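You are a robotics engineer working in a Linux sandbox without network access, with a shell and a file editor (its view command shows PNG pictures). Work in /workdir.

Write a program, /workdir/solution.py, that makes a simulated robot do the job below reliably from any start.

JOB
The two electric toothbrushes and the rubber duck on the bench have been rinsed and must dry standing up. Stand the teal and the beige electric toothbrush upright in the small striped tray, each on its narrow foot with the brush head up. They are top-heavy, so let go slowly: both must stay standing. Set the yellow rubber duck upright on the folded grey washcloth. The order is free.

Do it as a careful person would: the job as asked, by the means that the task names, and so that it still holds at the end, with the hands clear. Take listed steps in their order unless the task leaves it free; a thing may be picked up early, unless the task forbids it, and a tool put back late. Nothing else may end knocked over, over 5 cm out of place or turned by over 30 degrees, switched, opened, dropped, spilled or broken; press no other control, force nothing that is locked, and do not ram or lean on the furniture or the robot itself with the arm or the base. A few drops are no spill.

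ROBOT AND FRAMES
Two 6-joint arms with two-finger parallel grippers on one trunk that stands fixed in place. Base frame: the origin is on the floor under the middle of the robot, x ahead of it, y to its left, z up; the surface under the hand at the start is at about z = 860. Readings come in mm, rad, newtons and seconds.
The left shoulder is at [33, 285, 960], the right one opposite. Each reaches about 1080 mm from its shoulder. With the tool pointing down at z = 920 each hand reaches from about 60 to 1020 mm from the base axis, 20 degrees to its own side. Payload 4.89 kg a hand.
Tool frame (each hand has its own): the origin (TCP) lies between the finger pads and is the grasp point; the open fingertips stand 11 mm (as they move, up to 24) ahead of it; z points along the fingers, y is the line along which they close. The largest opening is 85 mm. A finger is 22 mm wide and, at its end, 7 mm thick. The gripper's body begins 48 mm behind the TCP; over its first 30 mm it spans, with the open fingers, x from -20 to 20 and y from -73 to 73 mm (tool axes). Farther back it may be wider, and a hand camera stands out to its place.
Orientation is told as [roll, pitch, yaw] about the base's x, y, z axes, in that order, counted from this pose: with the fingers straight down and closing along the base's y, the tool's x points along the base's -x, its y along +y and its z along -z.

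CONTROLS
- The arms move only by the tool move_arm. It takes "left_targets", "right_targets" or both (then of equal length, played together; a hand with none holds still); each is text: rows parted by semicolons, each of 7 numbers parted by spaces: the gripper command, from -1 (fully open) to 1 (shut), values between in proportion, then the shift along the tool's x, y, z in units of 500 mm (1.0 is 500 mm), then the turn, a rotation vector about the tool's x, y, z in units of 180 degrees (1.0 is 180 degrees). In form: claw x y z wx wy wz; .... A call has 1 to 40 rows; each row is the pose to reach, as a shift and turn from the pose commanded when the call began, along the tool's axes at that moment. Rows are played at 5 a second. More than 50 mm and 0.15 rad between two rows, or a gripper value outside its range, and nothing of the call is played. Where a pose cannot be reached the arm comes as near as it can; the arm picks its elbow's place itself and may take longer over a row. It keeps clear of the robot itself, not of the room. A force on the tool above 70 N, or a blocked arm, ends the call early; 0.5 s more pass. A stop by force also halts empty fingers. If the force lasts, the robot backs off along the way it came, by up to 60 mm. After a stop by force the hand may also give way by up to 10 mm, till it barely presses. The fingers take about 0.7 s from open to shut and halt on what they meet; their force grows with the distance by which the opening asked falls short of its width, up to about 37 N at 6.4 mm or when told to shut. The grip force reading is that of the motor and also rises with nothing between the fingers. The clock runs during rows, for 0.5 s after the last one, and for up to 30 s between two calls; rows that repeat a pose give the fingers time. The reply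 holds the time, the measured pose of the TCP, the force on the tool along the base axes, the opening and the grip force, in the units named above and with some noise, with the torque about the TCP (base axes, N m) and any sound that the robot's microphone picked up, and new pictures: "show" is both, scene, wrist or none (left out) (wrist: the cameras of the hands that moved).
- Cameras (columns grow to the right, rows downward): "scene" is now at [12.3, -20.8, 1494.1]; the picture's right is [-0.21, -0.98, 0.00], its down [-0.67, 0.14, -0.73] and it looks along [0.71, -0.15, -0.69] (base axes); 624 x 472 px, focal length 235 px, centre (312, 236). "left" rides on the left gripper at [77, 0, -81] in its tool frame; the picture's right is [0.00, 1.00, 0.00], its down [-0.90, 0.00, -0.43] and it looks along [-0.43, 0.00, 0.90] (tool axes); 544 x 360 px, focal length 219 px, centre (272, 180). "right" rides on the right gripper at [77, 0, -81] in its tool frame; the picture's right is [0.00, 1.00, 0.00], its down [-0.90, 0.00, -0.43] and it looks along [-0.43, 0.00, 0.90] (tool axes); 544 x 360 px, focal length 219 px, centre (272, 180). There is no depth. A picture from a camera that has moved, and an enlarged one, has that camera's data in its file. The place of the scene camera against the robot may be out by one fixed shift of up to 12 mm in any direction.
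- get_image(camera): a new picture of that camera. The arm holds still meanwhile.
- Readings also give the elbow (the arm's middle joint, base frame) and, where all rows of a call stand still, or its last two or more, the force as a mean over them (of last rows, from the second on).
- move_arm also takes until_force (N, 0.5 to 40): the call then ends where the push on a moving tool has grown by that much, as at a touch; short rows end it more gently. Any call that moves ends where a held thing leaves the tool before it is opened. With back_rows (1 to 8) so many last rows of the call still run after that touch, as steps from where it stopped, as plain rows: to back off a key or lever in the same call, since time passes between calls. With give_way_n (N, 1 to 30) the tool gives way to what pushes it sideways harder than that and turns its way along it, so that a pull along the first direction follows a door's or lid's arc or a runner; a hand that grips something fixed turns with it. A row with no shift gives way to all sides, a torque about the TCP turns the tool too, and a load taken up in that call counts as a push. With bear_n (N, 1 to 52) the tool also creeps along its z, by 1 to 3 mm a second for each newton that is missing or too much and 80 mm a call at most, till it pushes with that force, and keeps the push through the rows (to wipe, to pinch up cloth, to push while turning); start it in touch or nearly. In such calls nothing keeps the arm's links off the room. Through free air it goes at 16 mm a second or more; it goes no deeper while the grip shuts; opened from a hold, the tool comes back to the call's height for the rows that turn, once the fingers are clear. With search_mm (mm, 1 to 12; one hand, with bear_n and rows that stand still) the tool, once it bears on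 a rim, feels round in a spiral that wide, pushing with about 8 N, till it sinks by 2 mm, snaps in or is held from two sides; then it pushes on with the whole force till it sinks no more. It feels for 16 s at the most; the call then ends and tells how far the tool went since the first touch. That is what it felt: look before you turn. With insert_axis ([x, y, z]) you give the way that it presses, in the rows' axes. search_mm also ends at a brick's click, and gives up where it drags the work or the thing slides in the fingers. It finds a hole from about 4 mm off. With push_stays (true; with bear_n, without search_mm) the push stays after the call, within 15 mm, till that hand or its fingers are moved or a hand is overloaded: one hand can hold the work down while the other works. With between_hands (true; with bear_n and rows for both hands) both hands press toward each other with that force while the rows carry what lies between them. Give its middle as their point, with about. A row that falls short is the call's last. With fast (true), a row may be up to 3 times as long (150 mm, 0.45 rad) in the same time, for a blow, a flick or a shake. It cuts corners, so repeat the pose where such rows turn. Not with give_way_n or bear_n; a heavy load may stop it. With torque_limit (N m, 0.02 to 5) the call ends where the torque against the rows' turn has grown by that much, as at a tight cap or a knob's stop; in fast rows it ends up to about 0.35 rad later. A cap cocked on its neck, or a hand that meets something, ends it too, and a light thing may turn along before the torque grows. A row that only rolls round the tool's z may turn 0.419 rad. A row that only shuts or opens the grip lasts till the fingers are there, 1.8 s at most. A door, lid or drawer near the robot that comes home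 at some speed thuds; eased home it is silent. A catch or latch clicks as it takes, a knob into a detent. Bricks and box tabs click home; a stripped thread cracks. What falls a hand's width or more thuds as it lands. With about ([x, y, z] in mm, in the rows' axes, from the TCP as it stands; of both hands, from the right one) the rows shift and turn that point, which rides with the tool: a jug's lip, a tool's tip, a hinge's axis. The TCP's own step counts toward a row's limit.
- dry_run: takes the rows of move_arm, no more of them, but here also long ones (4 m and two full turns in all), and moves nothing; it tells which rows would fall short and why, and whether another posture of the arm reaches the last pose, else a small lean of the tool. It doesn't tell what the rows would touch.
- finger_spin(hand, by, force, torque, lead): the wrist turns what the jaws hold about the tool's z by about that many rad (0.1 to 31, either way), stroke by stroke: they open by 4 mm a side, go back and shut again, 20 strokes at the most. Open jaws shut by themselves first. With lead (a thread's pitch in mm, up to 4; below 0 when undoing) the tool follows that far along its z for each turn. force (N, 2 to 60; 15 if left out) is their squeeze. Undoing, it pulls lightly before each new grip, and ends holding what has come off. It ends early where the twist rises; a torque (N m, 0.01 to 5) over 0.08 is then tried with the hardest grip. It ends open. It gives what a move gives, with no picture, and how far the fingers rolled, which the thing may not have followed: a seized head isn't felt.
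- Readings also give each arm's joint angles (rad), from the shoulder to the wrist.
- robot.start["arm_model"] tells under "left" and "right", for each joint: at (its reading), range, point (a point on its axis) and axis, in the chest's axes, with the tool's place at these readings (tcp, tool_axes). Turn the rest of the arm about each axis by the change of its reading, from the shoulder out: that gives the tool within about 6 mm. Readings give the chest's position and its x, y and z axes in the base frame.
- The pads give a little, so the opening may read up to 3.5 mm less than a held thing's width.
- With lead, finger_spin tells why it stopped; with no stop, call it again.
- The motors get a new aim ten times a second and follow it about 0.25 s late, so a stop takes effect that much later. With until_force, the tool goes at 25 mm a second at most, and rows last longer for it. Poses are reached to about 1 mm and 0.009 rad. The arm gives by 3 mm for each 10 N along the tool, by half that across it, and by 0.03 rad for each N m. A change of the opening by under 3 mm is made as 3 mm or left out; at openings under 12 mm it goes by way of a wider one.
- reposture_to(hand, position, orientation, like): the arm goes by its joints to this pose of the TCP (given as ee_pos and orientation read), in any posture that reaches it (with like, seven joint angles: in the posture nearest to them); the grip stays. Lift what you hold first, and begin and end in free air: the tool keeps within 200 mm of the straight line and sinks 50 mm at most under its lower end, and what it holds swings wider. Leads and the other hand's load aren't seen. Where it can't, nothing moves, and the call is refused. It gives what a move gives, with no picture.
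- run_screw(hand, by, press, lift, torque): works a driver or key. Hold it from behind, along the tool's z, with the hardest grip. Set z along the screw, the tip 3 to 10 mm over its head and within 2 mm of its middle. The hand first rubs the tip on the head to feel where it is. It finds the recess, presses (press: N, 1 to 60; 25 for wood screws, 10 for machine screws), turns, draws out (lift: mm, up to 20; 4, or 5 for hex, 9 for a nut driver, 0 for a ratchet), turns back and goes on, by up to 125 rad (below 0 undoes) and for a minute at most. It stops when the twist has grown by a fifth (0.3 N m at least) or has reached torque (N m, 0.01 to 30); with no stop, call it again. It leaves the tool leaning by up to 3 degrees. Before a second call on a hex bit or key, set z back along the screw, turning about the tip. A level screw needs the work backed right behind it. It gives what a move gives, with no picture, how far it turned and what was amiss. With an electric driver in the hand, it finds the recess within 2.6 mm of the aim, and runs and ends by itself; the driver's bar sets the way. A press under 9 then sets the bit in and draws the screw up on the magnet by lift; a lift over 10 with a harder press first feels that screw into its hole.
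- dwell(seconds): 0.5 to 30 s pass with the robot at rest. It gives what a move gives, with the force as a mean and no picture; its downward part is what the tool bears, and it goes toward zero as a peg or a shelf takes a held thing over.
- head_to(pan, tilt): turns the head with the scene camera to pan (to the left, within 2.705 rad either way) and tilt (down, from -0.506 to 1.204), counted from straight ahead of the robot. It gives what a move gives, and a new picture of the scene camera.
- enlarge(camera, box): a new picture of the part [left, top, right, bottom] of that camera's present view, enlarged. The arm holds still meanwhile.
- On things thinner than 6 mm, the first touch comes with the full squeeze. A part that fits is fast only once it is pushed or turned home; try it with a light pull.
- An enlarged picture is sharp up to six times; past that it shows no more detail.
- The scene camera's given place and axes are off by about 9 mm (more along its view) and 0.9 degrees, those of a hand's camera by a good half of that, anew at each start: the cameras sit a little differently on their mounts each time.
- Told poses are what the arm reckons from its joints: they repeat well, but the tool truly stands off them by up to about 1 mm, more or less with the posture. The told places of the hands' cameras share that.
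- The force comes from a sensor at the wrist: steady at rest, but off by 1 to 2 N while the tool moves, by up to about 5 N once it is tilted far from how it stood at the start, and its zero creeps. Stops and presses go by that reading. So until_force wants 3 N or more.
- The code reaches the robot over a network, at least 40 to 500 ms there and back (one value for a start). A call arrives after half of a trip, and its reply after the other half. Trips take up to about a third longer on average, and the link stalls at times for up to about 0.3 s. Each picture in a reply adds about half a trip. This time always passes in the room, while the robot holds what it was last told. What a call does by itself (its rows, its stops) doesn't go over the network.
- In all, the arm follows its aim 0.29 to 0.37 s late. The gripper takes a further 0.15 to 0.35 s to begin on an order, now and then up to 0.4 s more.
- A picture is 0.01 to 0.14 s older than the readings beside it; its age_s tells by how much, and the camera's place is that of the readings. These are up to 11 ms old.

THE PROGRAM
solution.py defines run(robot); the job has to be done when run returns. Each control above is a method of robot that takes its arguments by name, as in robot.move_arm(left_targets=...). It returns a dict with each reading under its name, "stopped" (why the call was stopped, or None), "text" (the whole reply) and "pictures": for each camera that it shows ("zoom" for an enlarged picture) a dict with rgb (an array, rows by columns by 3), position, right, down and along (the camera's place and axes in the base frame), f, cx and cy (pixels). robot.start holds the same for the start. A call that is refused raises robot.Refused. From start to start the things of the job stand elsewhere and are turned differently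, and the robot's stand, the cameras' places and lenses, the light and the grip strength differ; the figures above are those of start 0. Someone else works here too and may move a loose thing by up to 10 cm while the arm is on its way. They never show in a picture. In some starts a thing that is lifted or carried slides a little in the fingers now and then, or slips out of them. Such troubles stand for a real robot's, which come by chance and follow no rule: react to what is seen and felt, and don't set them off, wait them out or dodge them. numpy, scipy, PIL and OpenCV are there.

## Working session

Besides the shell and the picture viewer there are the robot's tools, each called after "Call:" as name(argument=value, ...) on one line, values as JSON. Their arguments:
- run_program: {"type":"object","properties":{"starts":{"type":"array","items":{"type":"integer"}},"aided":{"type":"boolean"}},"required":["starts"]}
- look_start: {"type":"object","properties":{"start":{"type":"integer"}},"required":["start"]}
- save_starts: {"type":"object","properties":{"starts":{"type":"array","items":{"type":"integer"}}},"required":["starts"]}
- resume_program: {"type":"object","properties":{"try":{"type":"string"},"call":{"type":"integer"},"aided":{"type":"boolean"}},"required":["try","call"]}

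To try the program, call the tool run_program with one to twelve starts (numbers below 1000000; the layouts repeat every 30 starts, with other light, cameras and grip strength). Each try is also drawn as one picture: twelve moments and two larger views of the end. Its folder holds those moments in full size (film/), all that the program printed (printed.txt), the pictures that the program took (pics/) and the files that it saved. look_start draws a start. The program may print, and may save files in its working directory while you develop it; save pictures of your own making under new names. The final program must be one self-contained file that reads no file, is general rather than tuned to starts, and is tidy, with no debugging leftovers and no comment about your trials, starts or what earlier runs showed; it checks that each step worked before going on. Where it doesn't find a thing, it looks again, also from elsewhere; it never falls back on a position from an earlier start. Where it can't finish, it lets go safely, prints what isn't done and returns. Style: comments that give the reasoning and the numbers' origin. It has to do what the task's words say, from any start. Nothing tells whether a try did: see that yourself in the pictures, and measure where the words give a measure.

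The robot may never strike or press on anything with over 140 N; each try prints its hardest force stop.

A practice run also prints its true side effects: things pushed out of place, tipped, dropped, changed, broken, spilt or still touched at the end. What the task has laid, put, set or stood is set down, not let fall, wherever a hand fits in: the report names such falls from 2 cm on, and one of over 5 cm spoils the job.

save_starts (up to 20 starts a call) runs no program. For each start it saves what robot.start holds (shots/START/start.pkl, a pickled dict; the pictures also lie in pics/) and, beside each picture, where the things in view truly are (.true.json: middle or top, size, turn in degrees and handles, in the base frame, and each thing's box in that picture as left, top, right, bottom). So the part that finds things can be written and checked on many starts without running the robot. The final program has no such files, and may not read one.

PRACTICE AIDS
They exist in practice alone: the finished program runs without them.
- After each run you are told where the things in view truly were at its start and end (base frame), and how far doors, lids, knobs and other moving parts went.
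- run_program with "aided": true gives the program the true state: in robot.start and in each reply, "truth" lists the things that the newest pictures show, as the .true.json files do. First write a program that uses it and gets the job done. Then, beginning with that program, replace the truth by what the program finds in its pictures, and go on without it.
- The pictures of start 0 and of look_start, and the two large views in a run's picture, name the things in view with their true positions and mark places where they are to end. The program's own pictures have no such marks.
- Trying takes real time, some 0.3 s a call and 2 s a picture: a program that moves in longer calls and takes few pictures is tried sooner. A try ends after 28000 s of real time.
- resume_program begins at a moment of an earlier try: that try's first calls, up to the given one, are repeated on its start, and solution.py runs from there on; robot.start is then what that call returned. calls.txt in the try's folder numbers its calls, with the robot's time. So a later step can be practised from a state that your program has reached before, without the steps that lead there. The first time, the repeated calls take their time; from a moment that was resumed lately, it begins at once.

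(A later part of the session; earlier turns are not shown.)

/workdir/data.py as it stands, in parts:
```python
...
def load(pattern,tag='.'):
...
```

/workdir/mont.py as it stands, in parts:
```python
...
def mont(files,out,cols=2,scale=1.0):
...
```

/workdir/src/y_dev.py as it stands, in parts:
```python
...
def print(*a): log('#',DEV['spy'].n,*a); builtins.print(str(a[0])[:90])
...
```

Call:
run_program(starts=[12,15,17,18,72,73], aided=true)

```text
start 12: the program ran to its end; ended at 299 s after 156 calls; force stops 0; side effects: aa was pushed out of place; picture: runs/017_start12/film.png
truly, at the start (base frame, mm): electric toothbrush middle [704.0, 20.0, 877.0], turned 90.0 degrees; trinket tray top [610.0, 183.0, 864.0], turned -56.0 degrees; electric toothbrush middle [661.0, 335.0, 877.0], turned 90.0 degrees; rubber duck middle [616.0, -95.0, 898.0], turned -17.0 degrees; folded washcloth middle [571.0, -287.0, 870.0], turned -172.0 degrees; striped tray middle [610.0, 183.0, 875.0], turned -56.0 degrees; toothbrush head middle [772.0, 335.0, 880.0], turned 90.0 degrees; makeup brush middle [745.0, 341.0, 866.0], turned 88.0 degrees; rechargeable battery middle [755.0, 180.0, 867.0], turned 110.0 degrees; press-on nail stand middle [755.0, -250.0, 872.0], turned 90.0 degrees; makeup brush middle [795.0, 341.0, 866.0], turned 93.0 degrees; rechargeable battery middle [800.0, 180.0, 867.0], turned 100.0 degrees; gel brush middle [755.0, -88.0, 865.0], turned 96.0 degrees; rechargeable battery middle [845.0, 180.0, 867.0], turned 90.0 degrees; press-on nail stand middle [835.0, -250.0, 872.0], turned 90.0 degrees; gel polish pot middle [845.0, -130.0, 869.0], turned 90.0 degrees
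truly, at the end (base frame, mm): electric toothbrush middle [628.0, 158.0, 939.0], turned 28.0 degrees; trinket tray top [610.0, 183.0, 864.0], turned -56.0 degrees; electric toothbrush middle [573.0, 202.0, 939.0], turned -128.0 degrees; rubber duck middle [563.0, -287.0, 919.0], turned -8.0 degrees; folded washcloth middle [571.0, -287.0, 870.0], turned -172.0 degrees; toothbrush head middle [572.0, 202.0, 1050.0], turned -128.0 degrees
truly, parts that move: nails drawer slides from 0 (shut) to 285 (open) mm: 0 at the start, 0 to 0 on the way, 0 at the end; nail lamp key slides from 0 (shut) to 2 (open) mm: -0 at the start, -0 to -0 on the way, -0 at the end; toothbrush power key slides from 0 (shut) to 2 (open) mm: 0.2 at the start, -0 to 0.2 on the way, -0 at the end; dental drawer slides from 0 (shut) to 285 (open) mm: 0 at the start, 0 to 0 on the way, 0 at the end; sunday lid turns from 0 (shut) to 120 (open) degrees: -0 at the start, -0 to -0 on the way, -0 at the end; saturday lid turns from 0 (shut) to 120 (open) degrees: -0 at the start, -0 to -0 on the way, -0 at the end; friday lid turns from 0 (shut) to 120 (open) degrees: -0 at the start, -0 to -0 on the way, -0 at the end; thursday lid turns from 0 (shut) to 120 (open) degrees: -0 at the start, -0 to -0 on the way, -0 at the end
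Setback: stopped in row 3 (right hand): the held thing left the tool.
Setback: staged drop duck.
Setback: staged drop beige.
Setback: stopped in row 9 (left hand): the held thing left the tool.
Setback: stopped in row 14 (left hand): the held thing left the tool.

start 15: the program ran to its end; ended at 540 s after 343 calls; force stops 0; side effects: none; picture: runs/017_start15/film.png
truly, at the start (base frame, mm): electric toothbrush middle [754.0, -30.0, 877.0], turned 90.0 degrees; trinket tray top [627.0, 86.0, 864.0], turned 3.0 degrees; electric toothbrush middle [711.0, 285.0, 877.0], turned 90.0 degrees; rubber duck middle [681.0, -118.0, 898.0], turned -137.0 degrees; folded washcloth middle [710.0, -351.0, 870.0], turned -173.0 degrees; press-on nail stand middle [805.0, -300.0, 872.0], turned 90.0 degrees; striped tray middle [627.0, 86.0, 875.0], turned 3.0 degrees; gel brush middle [805.0, -138.0, 865.0], turned 96.0 degrees; makeup brush middle [795.0, 291.0, 866.0], turned 88.0 degrees; toothbrush head middle [822.0, 285.0, 880.0], turned 90.0 degrees; rechargeable battery middle [805.0, 130.0, 867.0], turned 110.0 degrees; toothbrush middle [805.0, -500.0, 868.0], turned 92.0 degrees; press-on nail stand middle [885.0, -300.0, 872.0], turned 90.0 degrees; makeup brush middle [845.0, 291.0, 866.0], turned 93.0 degrees; rechargeable battery middle [850.0, 130.0, 867.0], turned 100.0 degrees; gel polish pot middle [895.0, -180.0, 869.0], turned 90.0 degrees
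truly, at the end (base frame, mm): electric toothbrush middle [594.0, 66.0, 939.0], turned -13.0 degrees; trinket tray top [627.0, 88.0, 864.0], turned 5.0 degrees; electric toothbrush middle [661.0, 110.0, 939.0], turned 114.0 degrees; rubber duck middle [681.0, -304.0, 919.0], turned -135.0 degrees; folded washcloth middle [710.0, -351.0, 870.0], turned -173.0 degrees
truly, parts that move: nail lamp key slides from 0 (shut) to 2 (open) mm: -0 at the start, -0 to -0 on the way, -0 at the end; nails drawer slides from 0 (shut) to 285 (open) mm: 0 at the start, 0 to 0 on the way, 0 at the end; uv start key slides from 0 (shut) to 2 (open) mm: -0 at the start, -0 to -0 on the way, -0 at the end; brush washer switch turns from -8 (shut) to 8 (open) degrees: -8 at the start, -8 to -8 on the way, -8 at the end; toothbrush power key slides from 0 (shut) to 2 (open) mm: -0 at the start, -0 to 0.2 on the way, -0 at the end; sunday lid turns from 0 (shut) to 120 (open) degrees: -0 at the start, -0 to -0 on the way, -0 at the end; saturday lid turns from 0 (shut) to 120 (open) degrees: -0 at the start, -0 to -0 on the way, -0 at the end; friday lid turns from 0 (shut) to 120 (open) degrees: -0 at the start, -0 to -0 on the way, -0 at the end
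Setback: staged drop duck.
Setback: the rubber duck is not where it was.
Setback: the rubber duck is not where it was.
Setback: the rubber duck is not where it was.
Setback: staged drop beige.
Setback: stopped in row 3 (left hand): the held thing left the tool.
Setback: stopped in row 3 (left hand): the held thing left the tool.
Setback: stopped in row 3 (left hand): the held thing left the tool.
Setback: staged drop teal.
Setback: the rubber duck is not where it was.
Setback: the rubber duck is not where it was.
Setback: the rubber duck is not where it was.
Setback: the rubber duck is not where it was.
Setback: the rubber duck is not where it was.
Setback: the rubber duck is not where it was.
Setback: the rubber duck is not where it was.
Setback: the rubber duck is not where it was.
Not done: the rubber duck does not stand on the washcloth.

start 17: the program ran to its end; ended at 155 s after 101 calls; force stops 0; side effects: none; picture: runs/017_start17/film.png
truly, at the start (base frame, mm): electric toothbrush middle [704.0, -30.0, 877.0], turned 90.0 degrees; trinket tray top [550.0, 34.0, 864.0], turned 177.0 degrees; electric toothbrush middle [661.0, 285.0, 877.0], turned 90.0 degrees; rubber duck middle [494.0, -190.0, 898.0], turned 2.0 degrees; folded washcloth middle [552.0, -441.0, 870.0], turned -78.0 degrees; press-on nail stand middle [755.0, -300.0, 872.0], turned 90.0 degrees; press-on nail stand middle [835.0, -300.0, 872.0], turned 90.0 degrees; striped tray middle [550.0, 34.0, 875.0], turned 177.0 degrees; gel brush middle [755.0, -137.0, 865.0], turned 96.0 degrees; toothbrush middle [755.0, -500.0, 868.0], turned 92.0 degrees; gel polish pot middle [845.0, -180.0, 869.0], turned 90.0 degrees; comb middle [810.0, -500.0, 862.0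], turned 92.0 degrees; emery board middle [860.0, -500.0, 862.0], turned 92.0 degrees; toothbrush head middle [816.0, -30.0, 880.0], turned 90.0 degrees; rechargeable battery middle [755.0, 131.0, 867.0], turned 110.0 degrees; nail lamp key middle [1025.0, -250.0, 977.0], slid to -0.0 (shut 0.0, open 2.0)
truly, at the end (base frame, mm): electric toothbrush middle [584.0, 10.0, 939.0], turned 130.0 degrees; trinket tray top [550.0, 34.0, 864.0], turned 177.0 degrees; electric toothbrush middle [517.0, 63.0, 939.0], turned 50.0 degrees; rubber duck middle [548.0, -439.0, 919.0], turned 1.0 degrees; folded washcloth middle [552.0, -441.0, 870.0], turned -78.0 degrees
truly, parts that move: nail lamp key slides from 0 (shut) to 2 (open) mm: -0 at the start, -0 to -0 on the way, -0 at the end; nails drawer slides from 0 (shut) to 285 (open) mm: 0 at the start, 0 to 0 on the way, 0 at the end; dental drawer slides from 0 (shut) to 285 (open) mm: 0 at the start, 0 to 0 on the way, 0 at the end; uv start key slides from 0 (shut) to 2 (open) mm: -0 at the start, -0 to -0 on the way, -0 at the end; toothbrush power key slides from 0 (shut) to 2 (open) mm: -0 at the start, -0 to -0 on the way, -0 at the end; sunday lid turns from 0 (shut) to 120 (open) degrees: -0 at the start, -0 to -0 on the way, -0 at the end; saturday lid turns from 0 (shut) to 120 (open) degrees: -0 at the start, -0 to -0 on the way, -0 at the end; friday lid turns from 0 (shut) to 120 (open) degrees: -0 at the start, -0 to -0 on the way, -0 at the end
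Setback: staged drop duck.
Setback: staged drop beige.
Setback: staged drop teal.

start 18: the program ran to its end; ended at 311 s after 165 calls; force stops 0; side effects: none; picture: runs/017_start18/film.png
truly, at the start (base frame, mm): electric toothbrush middle [754.0, -30.0, 877.0], turned 90.0 degrees; trinket tray top [590.0, 110.0, 864.0], turned -161.0 degrees; electric toothbrush middle [711.0, 285.0, 877.0], turned 90.0 degrees; rubber duck middle [560.0, -57.0, 898.0], turned -7.0 degrees; folded washcloth middle [554.0, -493.0, 870.0], turned 158.0 degrees; striped tray middle [590.0, 110.0, 875.0], turned -161.0 degrees; press-on nail stand middle [805.0, -300.0, 872.0], turned 90.0 degrees; toothbrush middle [805.0, -500.0, 868.0], turned 92.0 degrees; gel brush middle [805.0, -137.0, 865.0], turned 96.0 degrees; press-on nail stand middle [885.0, -300.0, 872.0], turned 90.0 degrees; rechargeable battery middle [805.0, 131.0, 867.0], turned 110.0 degrees; makeup brush middle [795.0, 292.0, 866.0], turned 88.0 degrees; comb middle [860.0, -500.0, 862.0], turned 92.0 degrees; toothbrush head middle [822.0, 285.0, 880.0], turned 90.0 degrees; gel polish pot middle [895.0, -180.0, 869.0], turned 90.0 degrees; rechargeable battery middle [850.0, 131.0, 867.0], turned 100.0 degrees
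truly, at the end (base frame, mm): electric toothbrush middle [554.0, 82.0, 939.0], turned -175.0 degrees; trinket tray top [588.0, 113.0, 864.0], turned -162.0 degrees; electric toothbrush middle [615.0, 142.0, 939.0], turned 115.0 degrees; rubber duck middle [552.0, -487.0, 919.0], turned -34.0 degrees; folded washcloth middle [554.0, -493.0, 870.0], turned 158.0 degrees
truly, parts that move: nails drawer slides from 0 (shut) to 285 (open) mm: 0 at the start, 0 to 0 on the way, 0 at the end; toothbrush power key slides from 0 (shut) to 2 (open) mm: 0.2 at the start, -0 to 0.2 on the way, -0 at the end; dental drawer slides from 0 (shut) to 285 (open) mm: 0 at the start, 0 to 0 on the way, 0 at the end; uv start key slides from 0 (shut) to 2 (open) mm: -0 at the start, -0 to -0 on the way, -0 at the end; nail lamp key slides from 0 (shut) to 2 (open) mm: -0 at the start, -0 to -0 on the way, -0 at the end; sunday lid turns from 0 (shut) to 120 (open) degrees: -0 at the start, -0 to -0 on the way, -0 at the end; saturday lid turns from 0 (shut) to 120 (open) degrees: -0 at the start, -0 to -0 on the way, -0 at the end; friday lid turns from 0 (shut) to 120 (open) degrees: -0 at the start, -0 to -0 on the way, -0 at the end
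Setback: staged drop duck.
Setback: staged drop beige.
Setback: staged drop teal.

start 72: the program ran to its end; ended at 273 s after 150 calls; force stops 0; side effects: none; picture: runs/017_start72/film.png
truly, at the start (base frame, mm): electric toothbrush middle [704.0, 20.0, 877.0], turned 90.0 degrees; trinket tray top [610.0, 183.0, 864.0], turned -56.0 degrees; electric toothbrush middle [661.0, 335.0, 877.0], turned 90.0 degrees; rubber duck middle [616.0, -95.0, 898.0], turned -17.0 degrees; folded washcloth middle [571.0, -287.0, 870.0], turned -172.0 degrees; toothbrush head middle [772.0, 335.0, 880.0], turned 90.0 degrees; makeup brush middle [745.0, 341.0, 866.0], turned 88.0 degrees; striped tray middle [610.0, 183.0, 875.0], turned -56.0 degrees; makeup brush middle [795.0, 341.0, 866.0], turned 93.0 degrees; rechargeable battery middle [755.0, 180.0, 867.0], turned 110.0 degrees; rechargeable battery middle [800.0, 180.0, 867.0], turned 100.0 degrees; fizzy tablet middle [795.0, 470.0, 863.0], turned 90.0 degrees; press-on nail stand middle [755.0, -250.0, 872.0], turned 90.0 degrees; dosing cup middle [875.0, 370.0, 888.0], turned 90.0 degrees; rechargeable battery middle [845.0, 180.0, 867.0], turned 90.0 degrees; fizzy tablet middle [795.0, 510.0, 863.0], turned 90.0 degrees
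truly, at the end (base frame, mm): electric toothbrush middle [609.0, 139.0, 939.0], turned 45.0 degrees; trinket tray top [610.0, 183.0, 864.0], turned -57.0 degrees; electric toothbrush middle [606.0, 224.0, 939.0], turned -9.0 degrees; rubber duck middle [574.0, -282.0, 919.0], turned -87.0 degrees; folded washcloth middle [571.0, -287.0, 870.0], turned -172.0 degrees; toothbrush head middle [606.0, 223.0, 1050.0], turned -9.0 degrees
truly, parts that move: nails drawer slides from 0 (shut) to 285 (open) mm: 0 at the start, 0 to 0 on the way, 0 at the end; uv start key slides from 0 (shut) to 2 (open) mm: -0 at the start, -0 to -0 on the way, -0 at the end; dental drawer slides from 0 (shut) to 285 (open) mm: 0 at the start, 0 to 0 on the way, 0 at the end; nail lamp key slides from 0 (shut) to 2 (open) mm: -0 at the start, -0 to -0 on the way, -0 at the end; sunday lid turns from 0 (shut) to 120 (open) degrees: -0 at the start, -0 to -0 on the way, -0 at the end; saturday lid turns from 0 (shut) to 120 (open) degrees: -0 at the start, -0 to -0 on the way, -0 at the end; friday lid turns from 0 (shut) to 120 (open) degrees: -0 at the start, -0 to -0 on the way, -0 at the end; thursday lid turns from 0 (shut) to 120 (open) degrees: -0 at the start, -0 to -0 on the way, -0 at the end
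Setback: stopped in row 3 (right hand): the held thing left the tool.
Setback: stopped in row 3 (right hand): the held thing left the tool.
Setback: staged drop duck.
Setback: staged drop beige.
Setback: staged drop teal.

start 73: the program ran to its end; ended at 232 s after 144 calls; force stops 0; side effects: aa was pushed out of place; electric toothbrush was let fall 4 cm into its place; picture: runs/017_start73/film.png
truly, at the start (base frame, mm): electric toothbrush middle [704.0, -30.0, 877.0], turned 90.0 degrees; trinket tray top [555.0, 138.0, 864.0], turned 68.0 degrees; electric toothbrush middle [661.0, 285.0, 877.0], turned 90.0 degrees; rubber duck middle [644.0, -141.0, 898.0], turned -16.0 degrees; folded washcloth middle [634.0, -293.0, 870.0], turned 19.0 degrees; striped tray middle [555.0, 138.0, 875.0], turned 68.0 degrees; toothbrush head middle [772.0, 285.0, 880.0], turned 90.0 degrees; makeup brush middle [745.0, 291.0, 866.0], turned 88.0 degrees; rechargeable battery middle [755.0, 130.0, 867.0], turned 110.0 degrees; makeup brush middle [795.0, 291.0, 866.0], turned 93.0 degrees; rechargeable battery middle [800.0, 130.0, 867.0], turned 100.0 degrees; rechargeable battery middle [845.0, 130.0, 867.0], turned 90.0 degrees; dosing cup middle [875.0, 320.0, 888.0], turned 90.0 degrees; fizzy tablet middle [795.0, 420.0, 863.0], turned 90.0 degrees; gel brush middle [755.0, -138.0, 865.0], turned 96.0 degrees; press-on nail stand middle [755.0, -300.0, 872.0], turned 90.0 degrees
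truly, at the end (base frame, mm): electric toothbrush middle [563.0, 89.0, 939.0], turned 135.0 degrees; trinket tray top [554.0, 136.0, 864.0], turned 67.0 degrees; electric toothbrush middle [548.0, 175.0, 939.0], turned -135.0 degrees; rubber duck middle [631.0, -296.0, 919.0], turned -16.0 degrees; folded washcloth middle [634.0, -293.0, 870.0], turned 19.0 degrees
truly, parts that move: nail lamp key slides from 0 (shut) to 2 (open) mm: -0 at the start, -0 to -0 on the way, -0 at the end; nails drawer slides from 0 (shut) to 285 (open) mm: 0 at the start, 0 to 0 on the way, 0 at the end; toothbrush power key slides from 0 (shut) to 2 (open) mm: 0.2 at the start, -0 to 0.2 on the way, -0 at the end; uv start key slides from 0 (shut) to 2 (open) mm: -0 at the start, -0 to -0 on the way, -0 at the end; sunday lid turns from 0 (shut) to 120 (open) degrees: -0 at the start, -0 to -0 on the way, -0 at the end; saturday lid turns from 0 (shut) to 120 (open) degrees: -0 at the start, -0 to -0 on the way, -0 at the end; friday lid turns from 0 (shut) to 120 (open) degrees: -0 at the start, -0 to -0 on the way, -0 at the end; thursday lid turns from 0 (shut) to 120 (open) degrees: -0 at the start, -0 to -0 on the way, -0 at the end
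Setback: staged drop duck.
Setback: staged drop beige.
Setback: staged drop teal.
Setback: stopped in row 10 (left hand): the held thing left the tool.
```

```bash
cd /workdir && for s in 12 73; do echo == $s; grep -v -E "survey|look_down|still_there" runs/017_start$s/log.txt | cut -c1-150; done; echo == 15; head -22 runs/017_start15/log.txt | cut -c1-110; python3 - <<'E'
from data import *
for r in ('12','73'):
    last=None
    for e in load('runs/017_start'+r):
        b=[(t['centre'][:2],t['yaw']) for t in e['truth'] or [] if 'battery' in t['name']]
        if len(b)==3 and sorted(b)!=last: last=sorted(b); print(r,e['n'],e['tag'],last)
E
```

```text
== 12
start duck [-1 -0 -0] 4 | beige [ 3 2 -0] 2.4 | teal [ 1 1 -0] 1.7 | tray [-1 1 0] -0 | cloth [-1 2 0] 1 ['left', 'right']
   # 14 STOP stopped in row 3 (right hand): the held thing left the tool; the commanded pose is now the
# 16 Setback: stopped in row 3 (right hand): the held thing left the tool.
29 L.take 0.1s right cost 13 lean 90 open 85.0 s 25 opening 68.0
DROP duck (2, 0.30124333881918475) (array([ 585., -235.,  919.]), -9.0, 0)
# 35 Setback: staged drop duck.
48 L.take 0.1s right cost 11 lean 90 open 85.0 s 25 opening 67.5
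55 L.let_go 0.0s [ 569.8 -285.4  881.1] heading -8
57 J.confirm 0.1s duck [ 7 2 -0] -0
64 J.gauge 0.1s beige [ 0 1 -0] 0.1 z 876
64 P.relay 0.4s 29 left cost 15 lean -0 open 60 s 72 [-20.   0.   0.] 0
71 L.take 0.1s left cost 39 lean 30 open 60 s 58 opening 27.5
DROP beige (2, 0.6821490055049741) (array([629., 158., 939.]), array([ 0., -0.,  1.]), 1, True)
# 77 Setback: staged drop beige.
93 B.triangulate 0.0s teal [ 1 1 -0] 0.3 z 877
93 J.gauge 0.2s teal [ 0 1 -0] 0.2 z 876
100 L.take 0.1s left cost 12 lean 40 open 60 s 72 opening 27.3
   # 101 STOP stopped in row 9 (left hand): the held thing left the tool; the commanded pose is now the 
   # 101 heard: thud, click, click
# 103 Setback: stopped in row 9 (left hand): the held thing left the tool.
113 B.triangulate 0.0s teal [ 1 1 -1] 1.4 z 876
113 J.gauge 0.2s teal [ 1 1 -0] 0.2 z 876
120 L.take 0.1s left cost 12 lean 40 open 60 s 72 opening 27.3
   # 121 STOP stopped in row 14 (left hand): the held thing left the tool; the commanded pose is now the
   # 121 heard: click
# 123 Setback: stopped in row 14 (left hand): the held thing left the tool.
133 B.triangulate 0.0s teal [ 2 -0 -1] 0.6 z 873
133 J.gauge 0.2s teal [1 1 2] 1.5 z 876
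140 L.take 0.1s left cost 12 lean 40 open 60 s 72 opening 27.3
145 L.measure 0.1s teal [ -82 -114 109] 90.0 -> teal [ -81 -115 107] 89.8
   # 148 STOP stopped in row 13 (left hand): the force on the tool changed by as much as was asked; the 
150 L.let_go 0.0s [573.3 201.  863.1] heading -40
152 J.confirm 0.0s teal [ -83 -115  64] 90.1
END t 297.6 {'beige': (array([628., 158., 939.]), 0), 'teal': (array([573., 202., 939.]), 0), 'tray': (array([610., 183., 875.]), 0), 'duck': (array([
== 73
start duck [-1 -1 -0] 2 | beige [ 2 -1 -0] 2.7 | teal [ 2 0 -0] 1.7 | tray [-1 -0 0] 0 | cloth [-1 -6 0] -0 ['left', 'right']
14 L.take 0.1s right cost 13 lean 90 open 85.0 s 25 opening 67.6
DROP duck (2, 0.45636149208055465) (array([ 651., -261.,  919.]), -16.0, 0)
# 20 Setback: staged drop duck.
33 L.take 0.1s right cost 13 lean 90 open 85.0 s 25 opening 67.6
40 L.let_go 0.0s [ 631.3 -295.6  881.4] heading -16
42 J.confirm 0.1s duck [ 0 0 -0] 1
49 J.gauge 0.1s beige [ 1 -0 -0] 0.1 z 876
56 L.take 0.1s right cost 25 lean 30 open 60 s 72 opening 27.3
DROP beige (2, 0.9833512510525029) (array([564.,  90., 939.]), array([0., 0., 1.]), 0, True)
# 62 Setback: staged drop beige.
78 B.triangulate 0.0s teal [-0 -1 0] 1.2 z 877
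78 J.gauge 0.2s teal [ 0 -1 -0] 0.3 z 876
85 L.take 0.1s left cost 12 lean 40 open 60 s 72 opening 27.3
   # 89 heard: thud, click
DROP teal (2, 0.3380647542983514) (array([685., 243., 877.]), array([ 0.8, -0.6,  0. ]), 88, True)
# 91 Setback: staged drop teal.
101 B.triangulate 0.0s teal [ 1 -1 0] 1.2 z 877
101 J.gauge 0.2s teal [ 2 -2 -0] 0.4 z 876
108 L.take 0.1s left cost 13 lean 40 open 60 s 72 opening 27.3
   # 109 STOP stopped in row 10 (left hand): the held thing left the tool; the commanded pose is now the
   # 109 heard: thud
# 111 Setback: stopped in row 10 (left hand): the held thing left the tool.
121 B.triangulate 0.0s teal [ 1 -1 2] 0.7 z 875
121 J.gauge 0.2s teal [ 1 -0 4] 2.0 z 876
128 L.take 0.1s left cost 20 lean 40 open 60 s 72 opening 26.5
133 L.measure 0.1s teal [-3 4 5] 5.9 -> teal [-0 -0 -1] 0.2
   # 136 STOP stopped in row 12 (left hand): the force on the tool changed by as much as was asked; the 
138 L.let_go 0.0s [548.4 175.3 863.5] heading -60
140 J.confirm 0.0s teal [ 0 0 -1] 0.2
END t 231.1 {'beige': (array([563.,  89., 939.]), 0), 'teal': (array([548., 175., 939.]), 0), 'tray': (array([554., 136., 875.]), 0), 'duck': (array([
== 15
start duck [ 2 -4 -0] 1 | beige [ 2 -5 -0] 2.7 | teal [ 6 -2 -0] 1.5 | tray [ 2 -2 0] -0 | cloth [-4 5 0] -0 [
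5 B.survey 3.3s duck [ 2 -4 -0] 1 | beige [ 2 -5 -0] 2.7 | teal [ 6 -2 -0] 1.5 | tray [ 2 -2 0] -0 | cloth [-4
7 J.look_down_on 0.1s duck [-4 3 -0] 3 | beige [-4 2 -0] 1.7 | teal [ 6 -2 -0] 1.5 | tray [-7 3 0] -0 | cloth 
14 L.take 0.1s right cost 15 lean 90 open 85.0 s 25 opening 68.0
16 J.still_there 0.0s cloth [-3 3 0] 0 True
DROP duck (2, 0.30567934360002424) (array([ 681., -304.,  919.]), -135.0, 0)
# 20 Setback: staged drop duck.
24 B.survey 0.6s duck [ 9 -5 -10] 5 | beige [-4 2 -0] 1.7 | teal [ 6 -2 -0] 1.5 | tray [-7 3 0] -0 | cloth [-3
26 J.look_down_on 0.1s duck [ -1  7 -12] 1 | beige [-4 4 -0] 2.4 | teal [ 6 -2 -0] 1.5 | tray [-7 3 0] -0 | cl
# 32 Setback: the rubber duck is not where it was.
36 B.survey 0.2s duck [ 5  0 -16] 2 | beige [-4 4 -0] 2.4 | teal [ 6 -2 -0] 1.5 | tray [-7 3 0] -0 | cloth [-5
38 J.look_down_on 0.1s duck [ -2  7 -12] 2 | beige [-4 4 -0] 2.4 | teal [ 6 -2 -0] 1.5 | tray [-7 3 0] -0 | cl
# 44 Setback: the rubber duck is not where it was.
48 B.survey 0.2s duck [ 5  1 -16] 2 | beige [-4 4 -0] 2.4 | teal [ 6 -2 -0] 1.5 | tray [-7 3 0] -0 | cloth [-5
50 J.look_down_on 0.1s duck [ -1  6 -12] 1 | beige [-3 4 -0] 2.4 | teal [ 6 -2 -0] 1.5 | tray [-7 3 0] -0 | cl
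# 56 Setback: the rubber duck is not where it was.
60 B.survey 0.2s duck [ 5  0 -16] 1 | beige [-3 4 -0] 2.4 | teal [ 6 -2 -0] 1.5 | tray [-7 3 0] -0 | cloth [-5
62 J.look_down_on 0.1s duck [ -4 -5 -10] 8 | beige [-3 2 -0] 1.7 | teal [-4 6 -0] 2.0 | tray [-4 3 0] 1 | clot
63 J.gauge 0.1s beige [-3 2 -0] 0.1 z 876
63 P.relay 0.6s 37 right cost 16 lean -0 open 60 s 72 [-60.   0.   0.] 0
70 L.take 0.1s right cost 16 lean -0 open 60 s 72 opening 27.2
75 L.let_go 0.0s [616.  -27.1 875.7] heading 0
12 9 duck:take [([755.0, 180.0], 110.0), ([800.0, 180.0], 100.0), ([845.0, 180.0], 90.0)]
73 9 duck:take [([755.0, 130.0], 110.0), ([800.0, 130.0], 100.0), ([845.0, 130.0], 90.0)]
73 90 teal:deliver/carry [([756.0, 129.0], 110.0), ([800.0, 130.0], 100.0), ([845.0, 130.0], 90.0)]
73 123 teal:take [([771.0, 134.0], 111.0), ([800.0, 130.0], 100.0), ([845.0, 130.0], 90.0)]
```

```bash
cd /workdir && python3 - <<'E'
from t_find import *
ims=[]
for r,ns in (('12',(89,109,129,135)),('73',(74,97,117,123))):
    for e in load('runs/017_start'+r):
        if e['n'] in ns: ims.append(e['cam']['rgb'][:,:,::-1]); print(r,e['n'],e['tag'],[(t['centre'][:2],t['yaw']) for t in e['truth'] if 'battery' in t['name']],e['T'].get('teal'))
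mont(ims,'v/a.png',4,.85)
E
```

```text
12 89 teal:inspect/look_down_on [] (array([661., 335., 877.]), array([1., 0., 0.]), 88, True)
12 109 teal:inspect/look_down_on [] (array([650., 303., 877.]), array([ 1. , -0.2,  0. ]), 88, True)
12 129 teal:inspect/look_down_on [] (array([656., 316., 874.]), array([ 0.9, -0.5,  0. ]), 90, True)
12 135 teal:take [] None
73 74 teal:inspect/look_down_on [] (array([661., 285., 877.]), array([1., 0., 0.]), 88, True)
73 97 teal:inspect/look_down_on [] (array([685., 243., 877.]), array([ 0.8, -0.6,  0. ]), 88, True)
73 117 teal:inspect/look_down_on [([771.0, 134.0], 111.0), ([800.0, 130.0], 100.0)] (array([652., 172., 873.]), array([ 0.8, -0.6, -0. ]), 91, True)
73 123 teal:take [([771.0, 134.0], 111.0), ([800.0, 130.0], 100.0), ([845.0, 130.0], 90.0)] (array([652., 172., 873.]), array([ 0.8, -0.6, -0. ]), 91, True)
```

View /workdir/v/a.png

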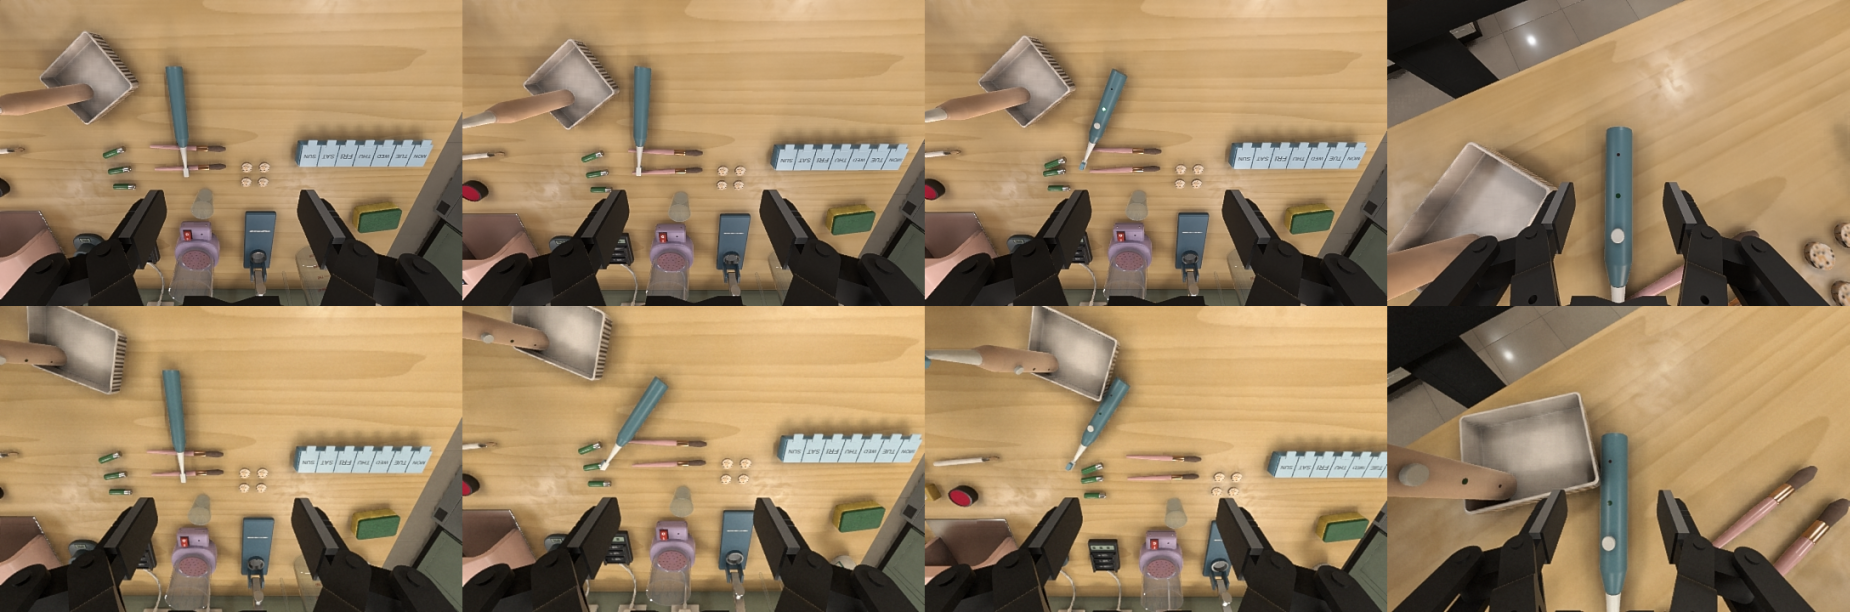

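```bash
cd /workdir && python3 - <<'E'
from t_find import *
ims=[]
for e in load('runs/017_start12'):
    if 127<e['n']<150 and e['src']!='scene': ims.append(e['cam']['rgb'][:,:,::-1]); print(e['n'],e['tag'],e['state']['time'],[t for t in e['truth'] if 'key' in t['name'] and 'tooth' in t['name']])
mont(ims,'v/a.png',4,.8)
E
ls runs/017_start12
```

```text
129 teal:inspect/look_down_on 249.1 [{'name': 'toothbrush power key', 'centre': [682.0, 301.0, 890.0], 'handles': [[682.0, 301.0, 892.0]], 'moves': 'slides', 'axis': [0.01, 0.04, -1.0], 'now': -0.0, 'shut_open': [0.0, 2.0]}]
130 teal:inspect/gauge/close_up/close_view 249.1 [{'name': 'toothbrush power key', 'centre': [682.0, 301.0, 890.0], 'handles': [[682.0, 301.0, 892.0]], 'moves': 'slides', 'axis': [0.01, 0.04, -1.0], 'now': -0.0, 'shut_open': [0.0, 2.0]}]
132 teal:inspect/gauge 253.3 []
133 teal:inspect/gauge/close_up/close_view 253.3 []
135 teal:take 257.6 []
138 teal:take 262.6 []
142 teal:deliver 272.0 []
144 teal:deliver 274.6 []
145 teal:deliver/set_down/measure/close_view 274.6 []
calls.txt
film
film.png
log.pkl
log.txt
pics
printed.txt
solution.py
```

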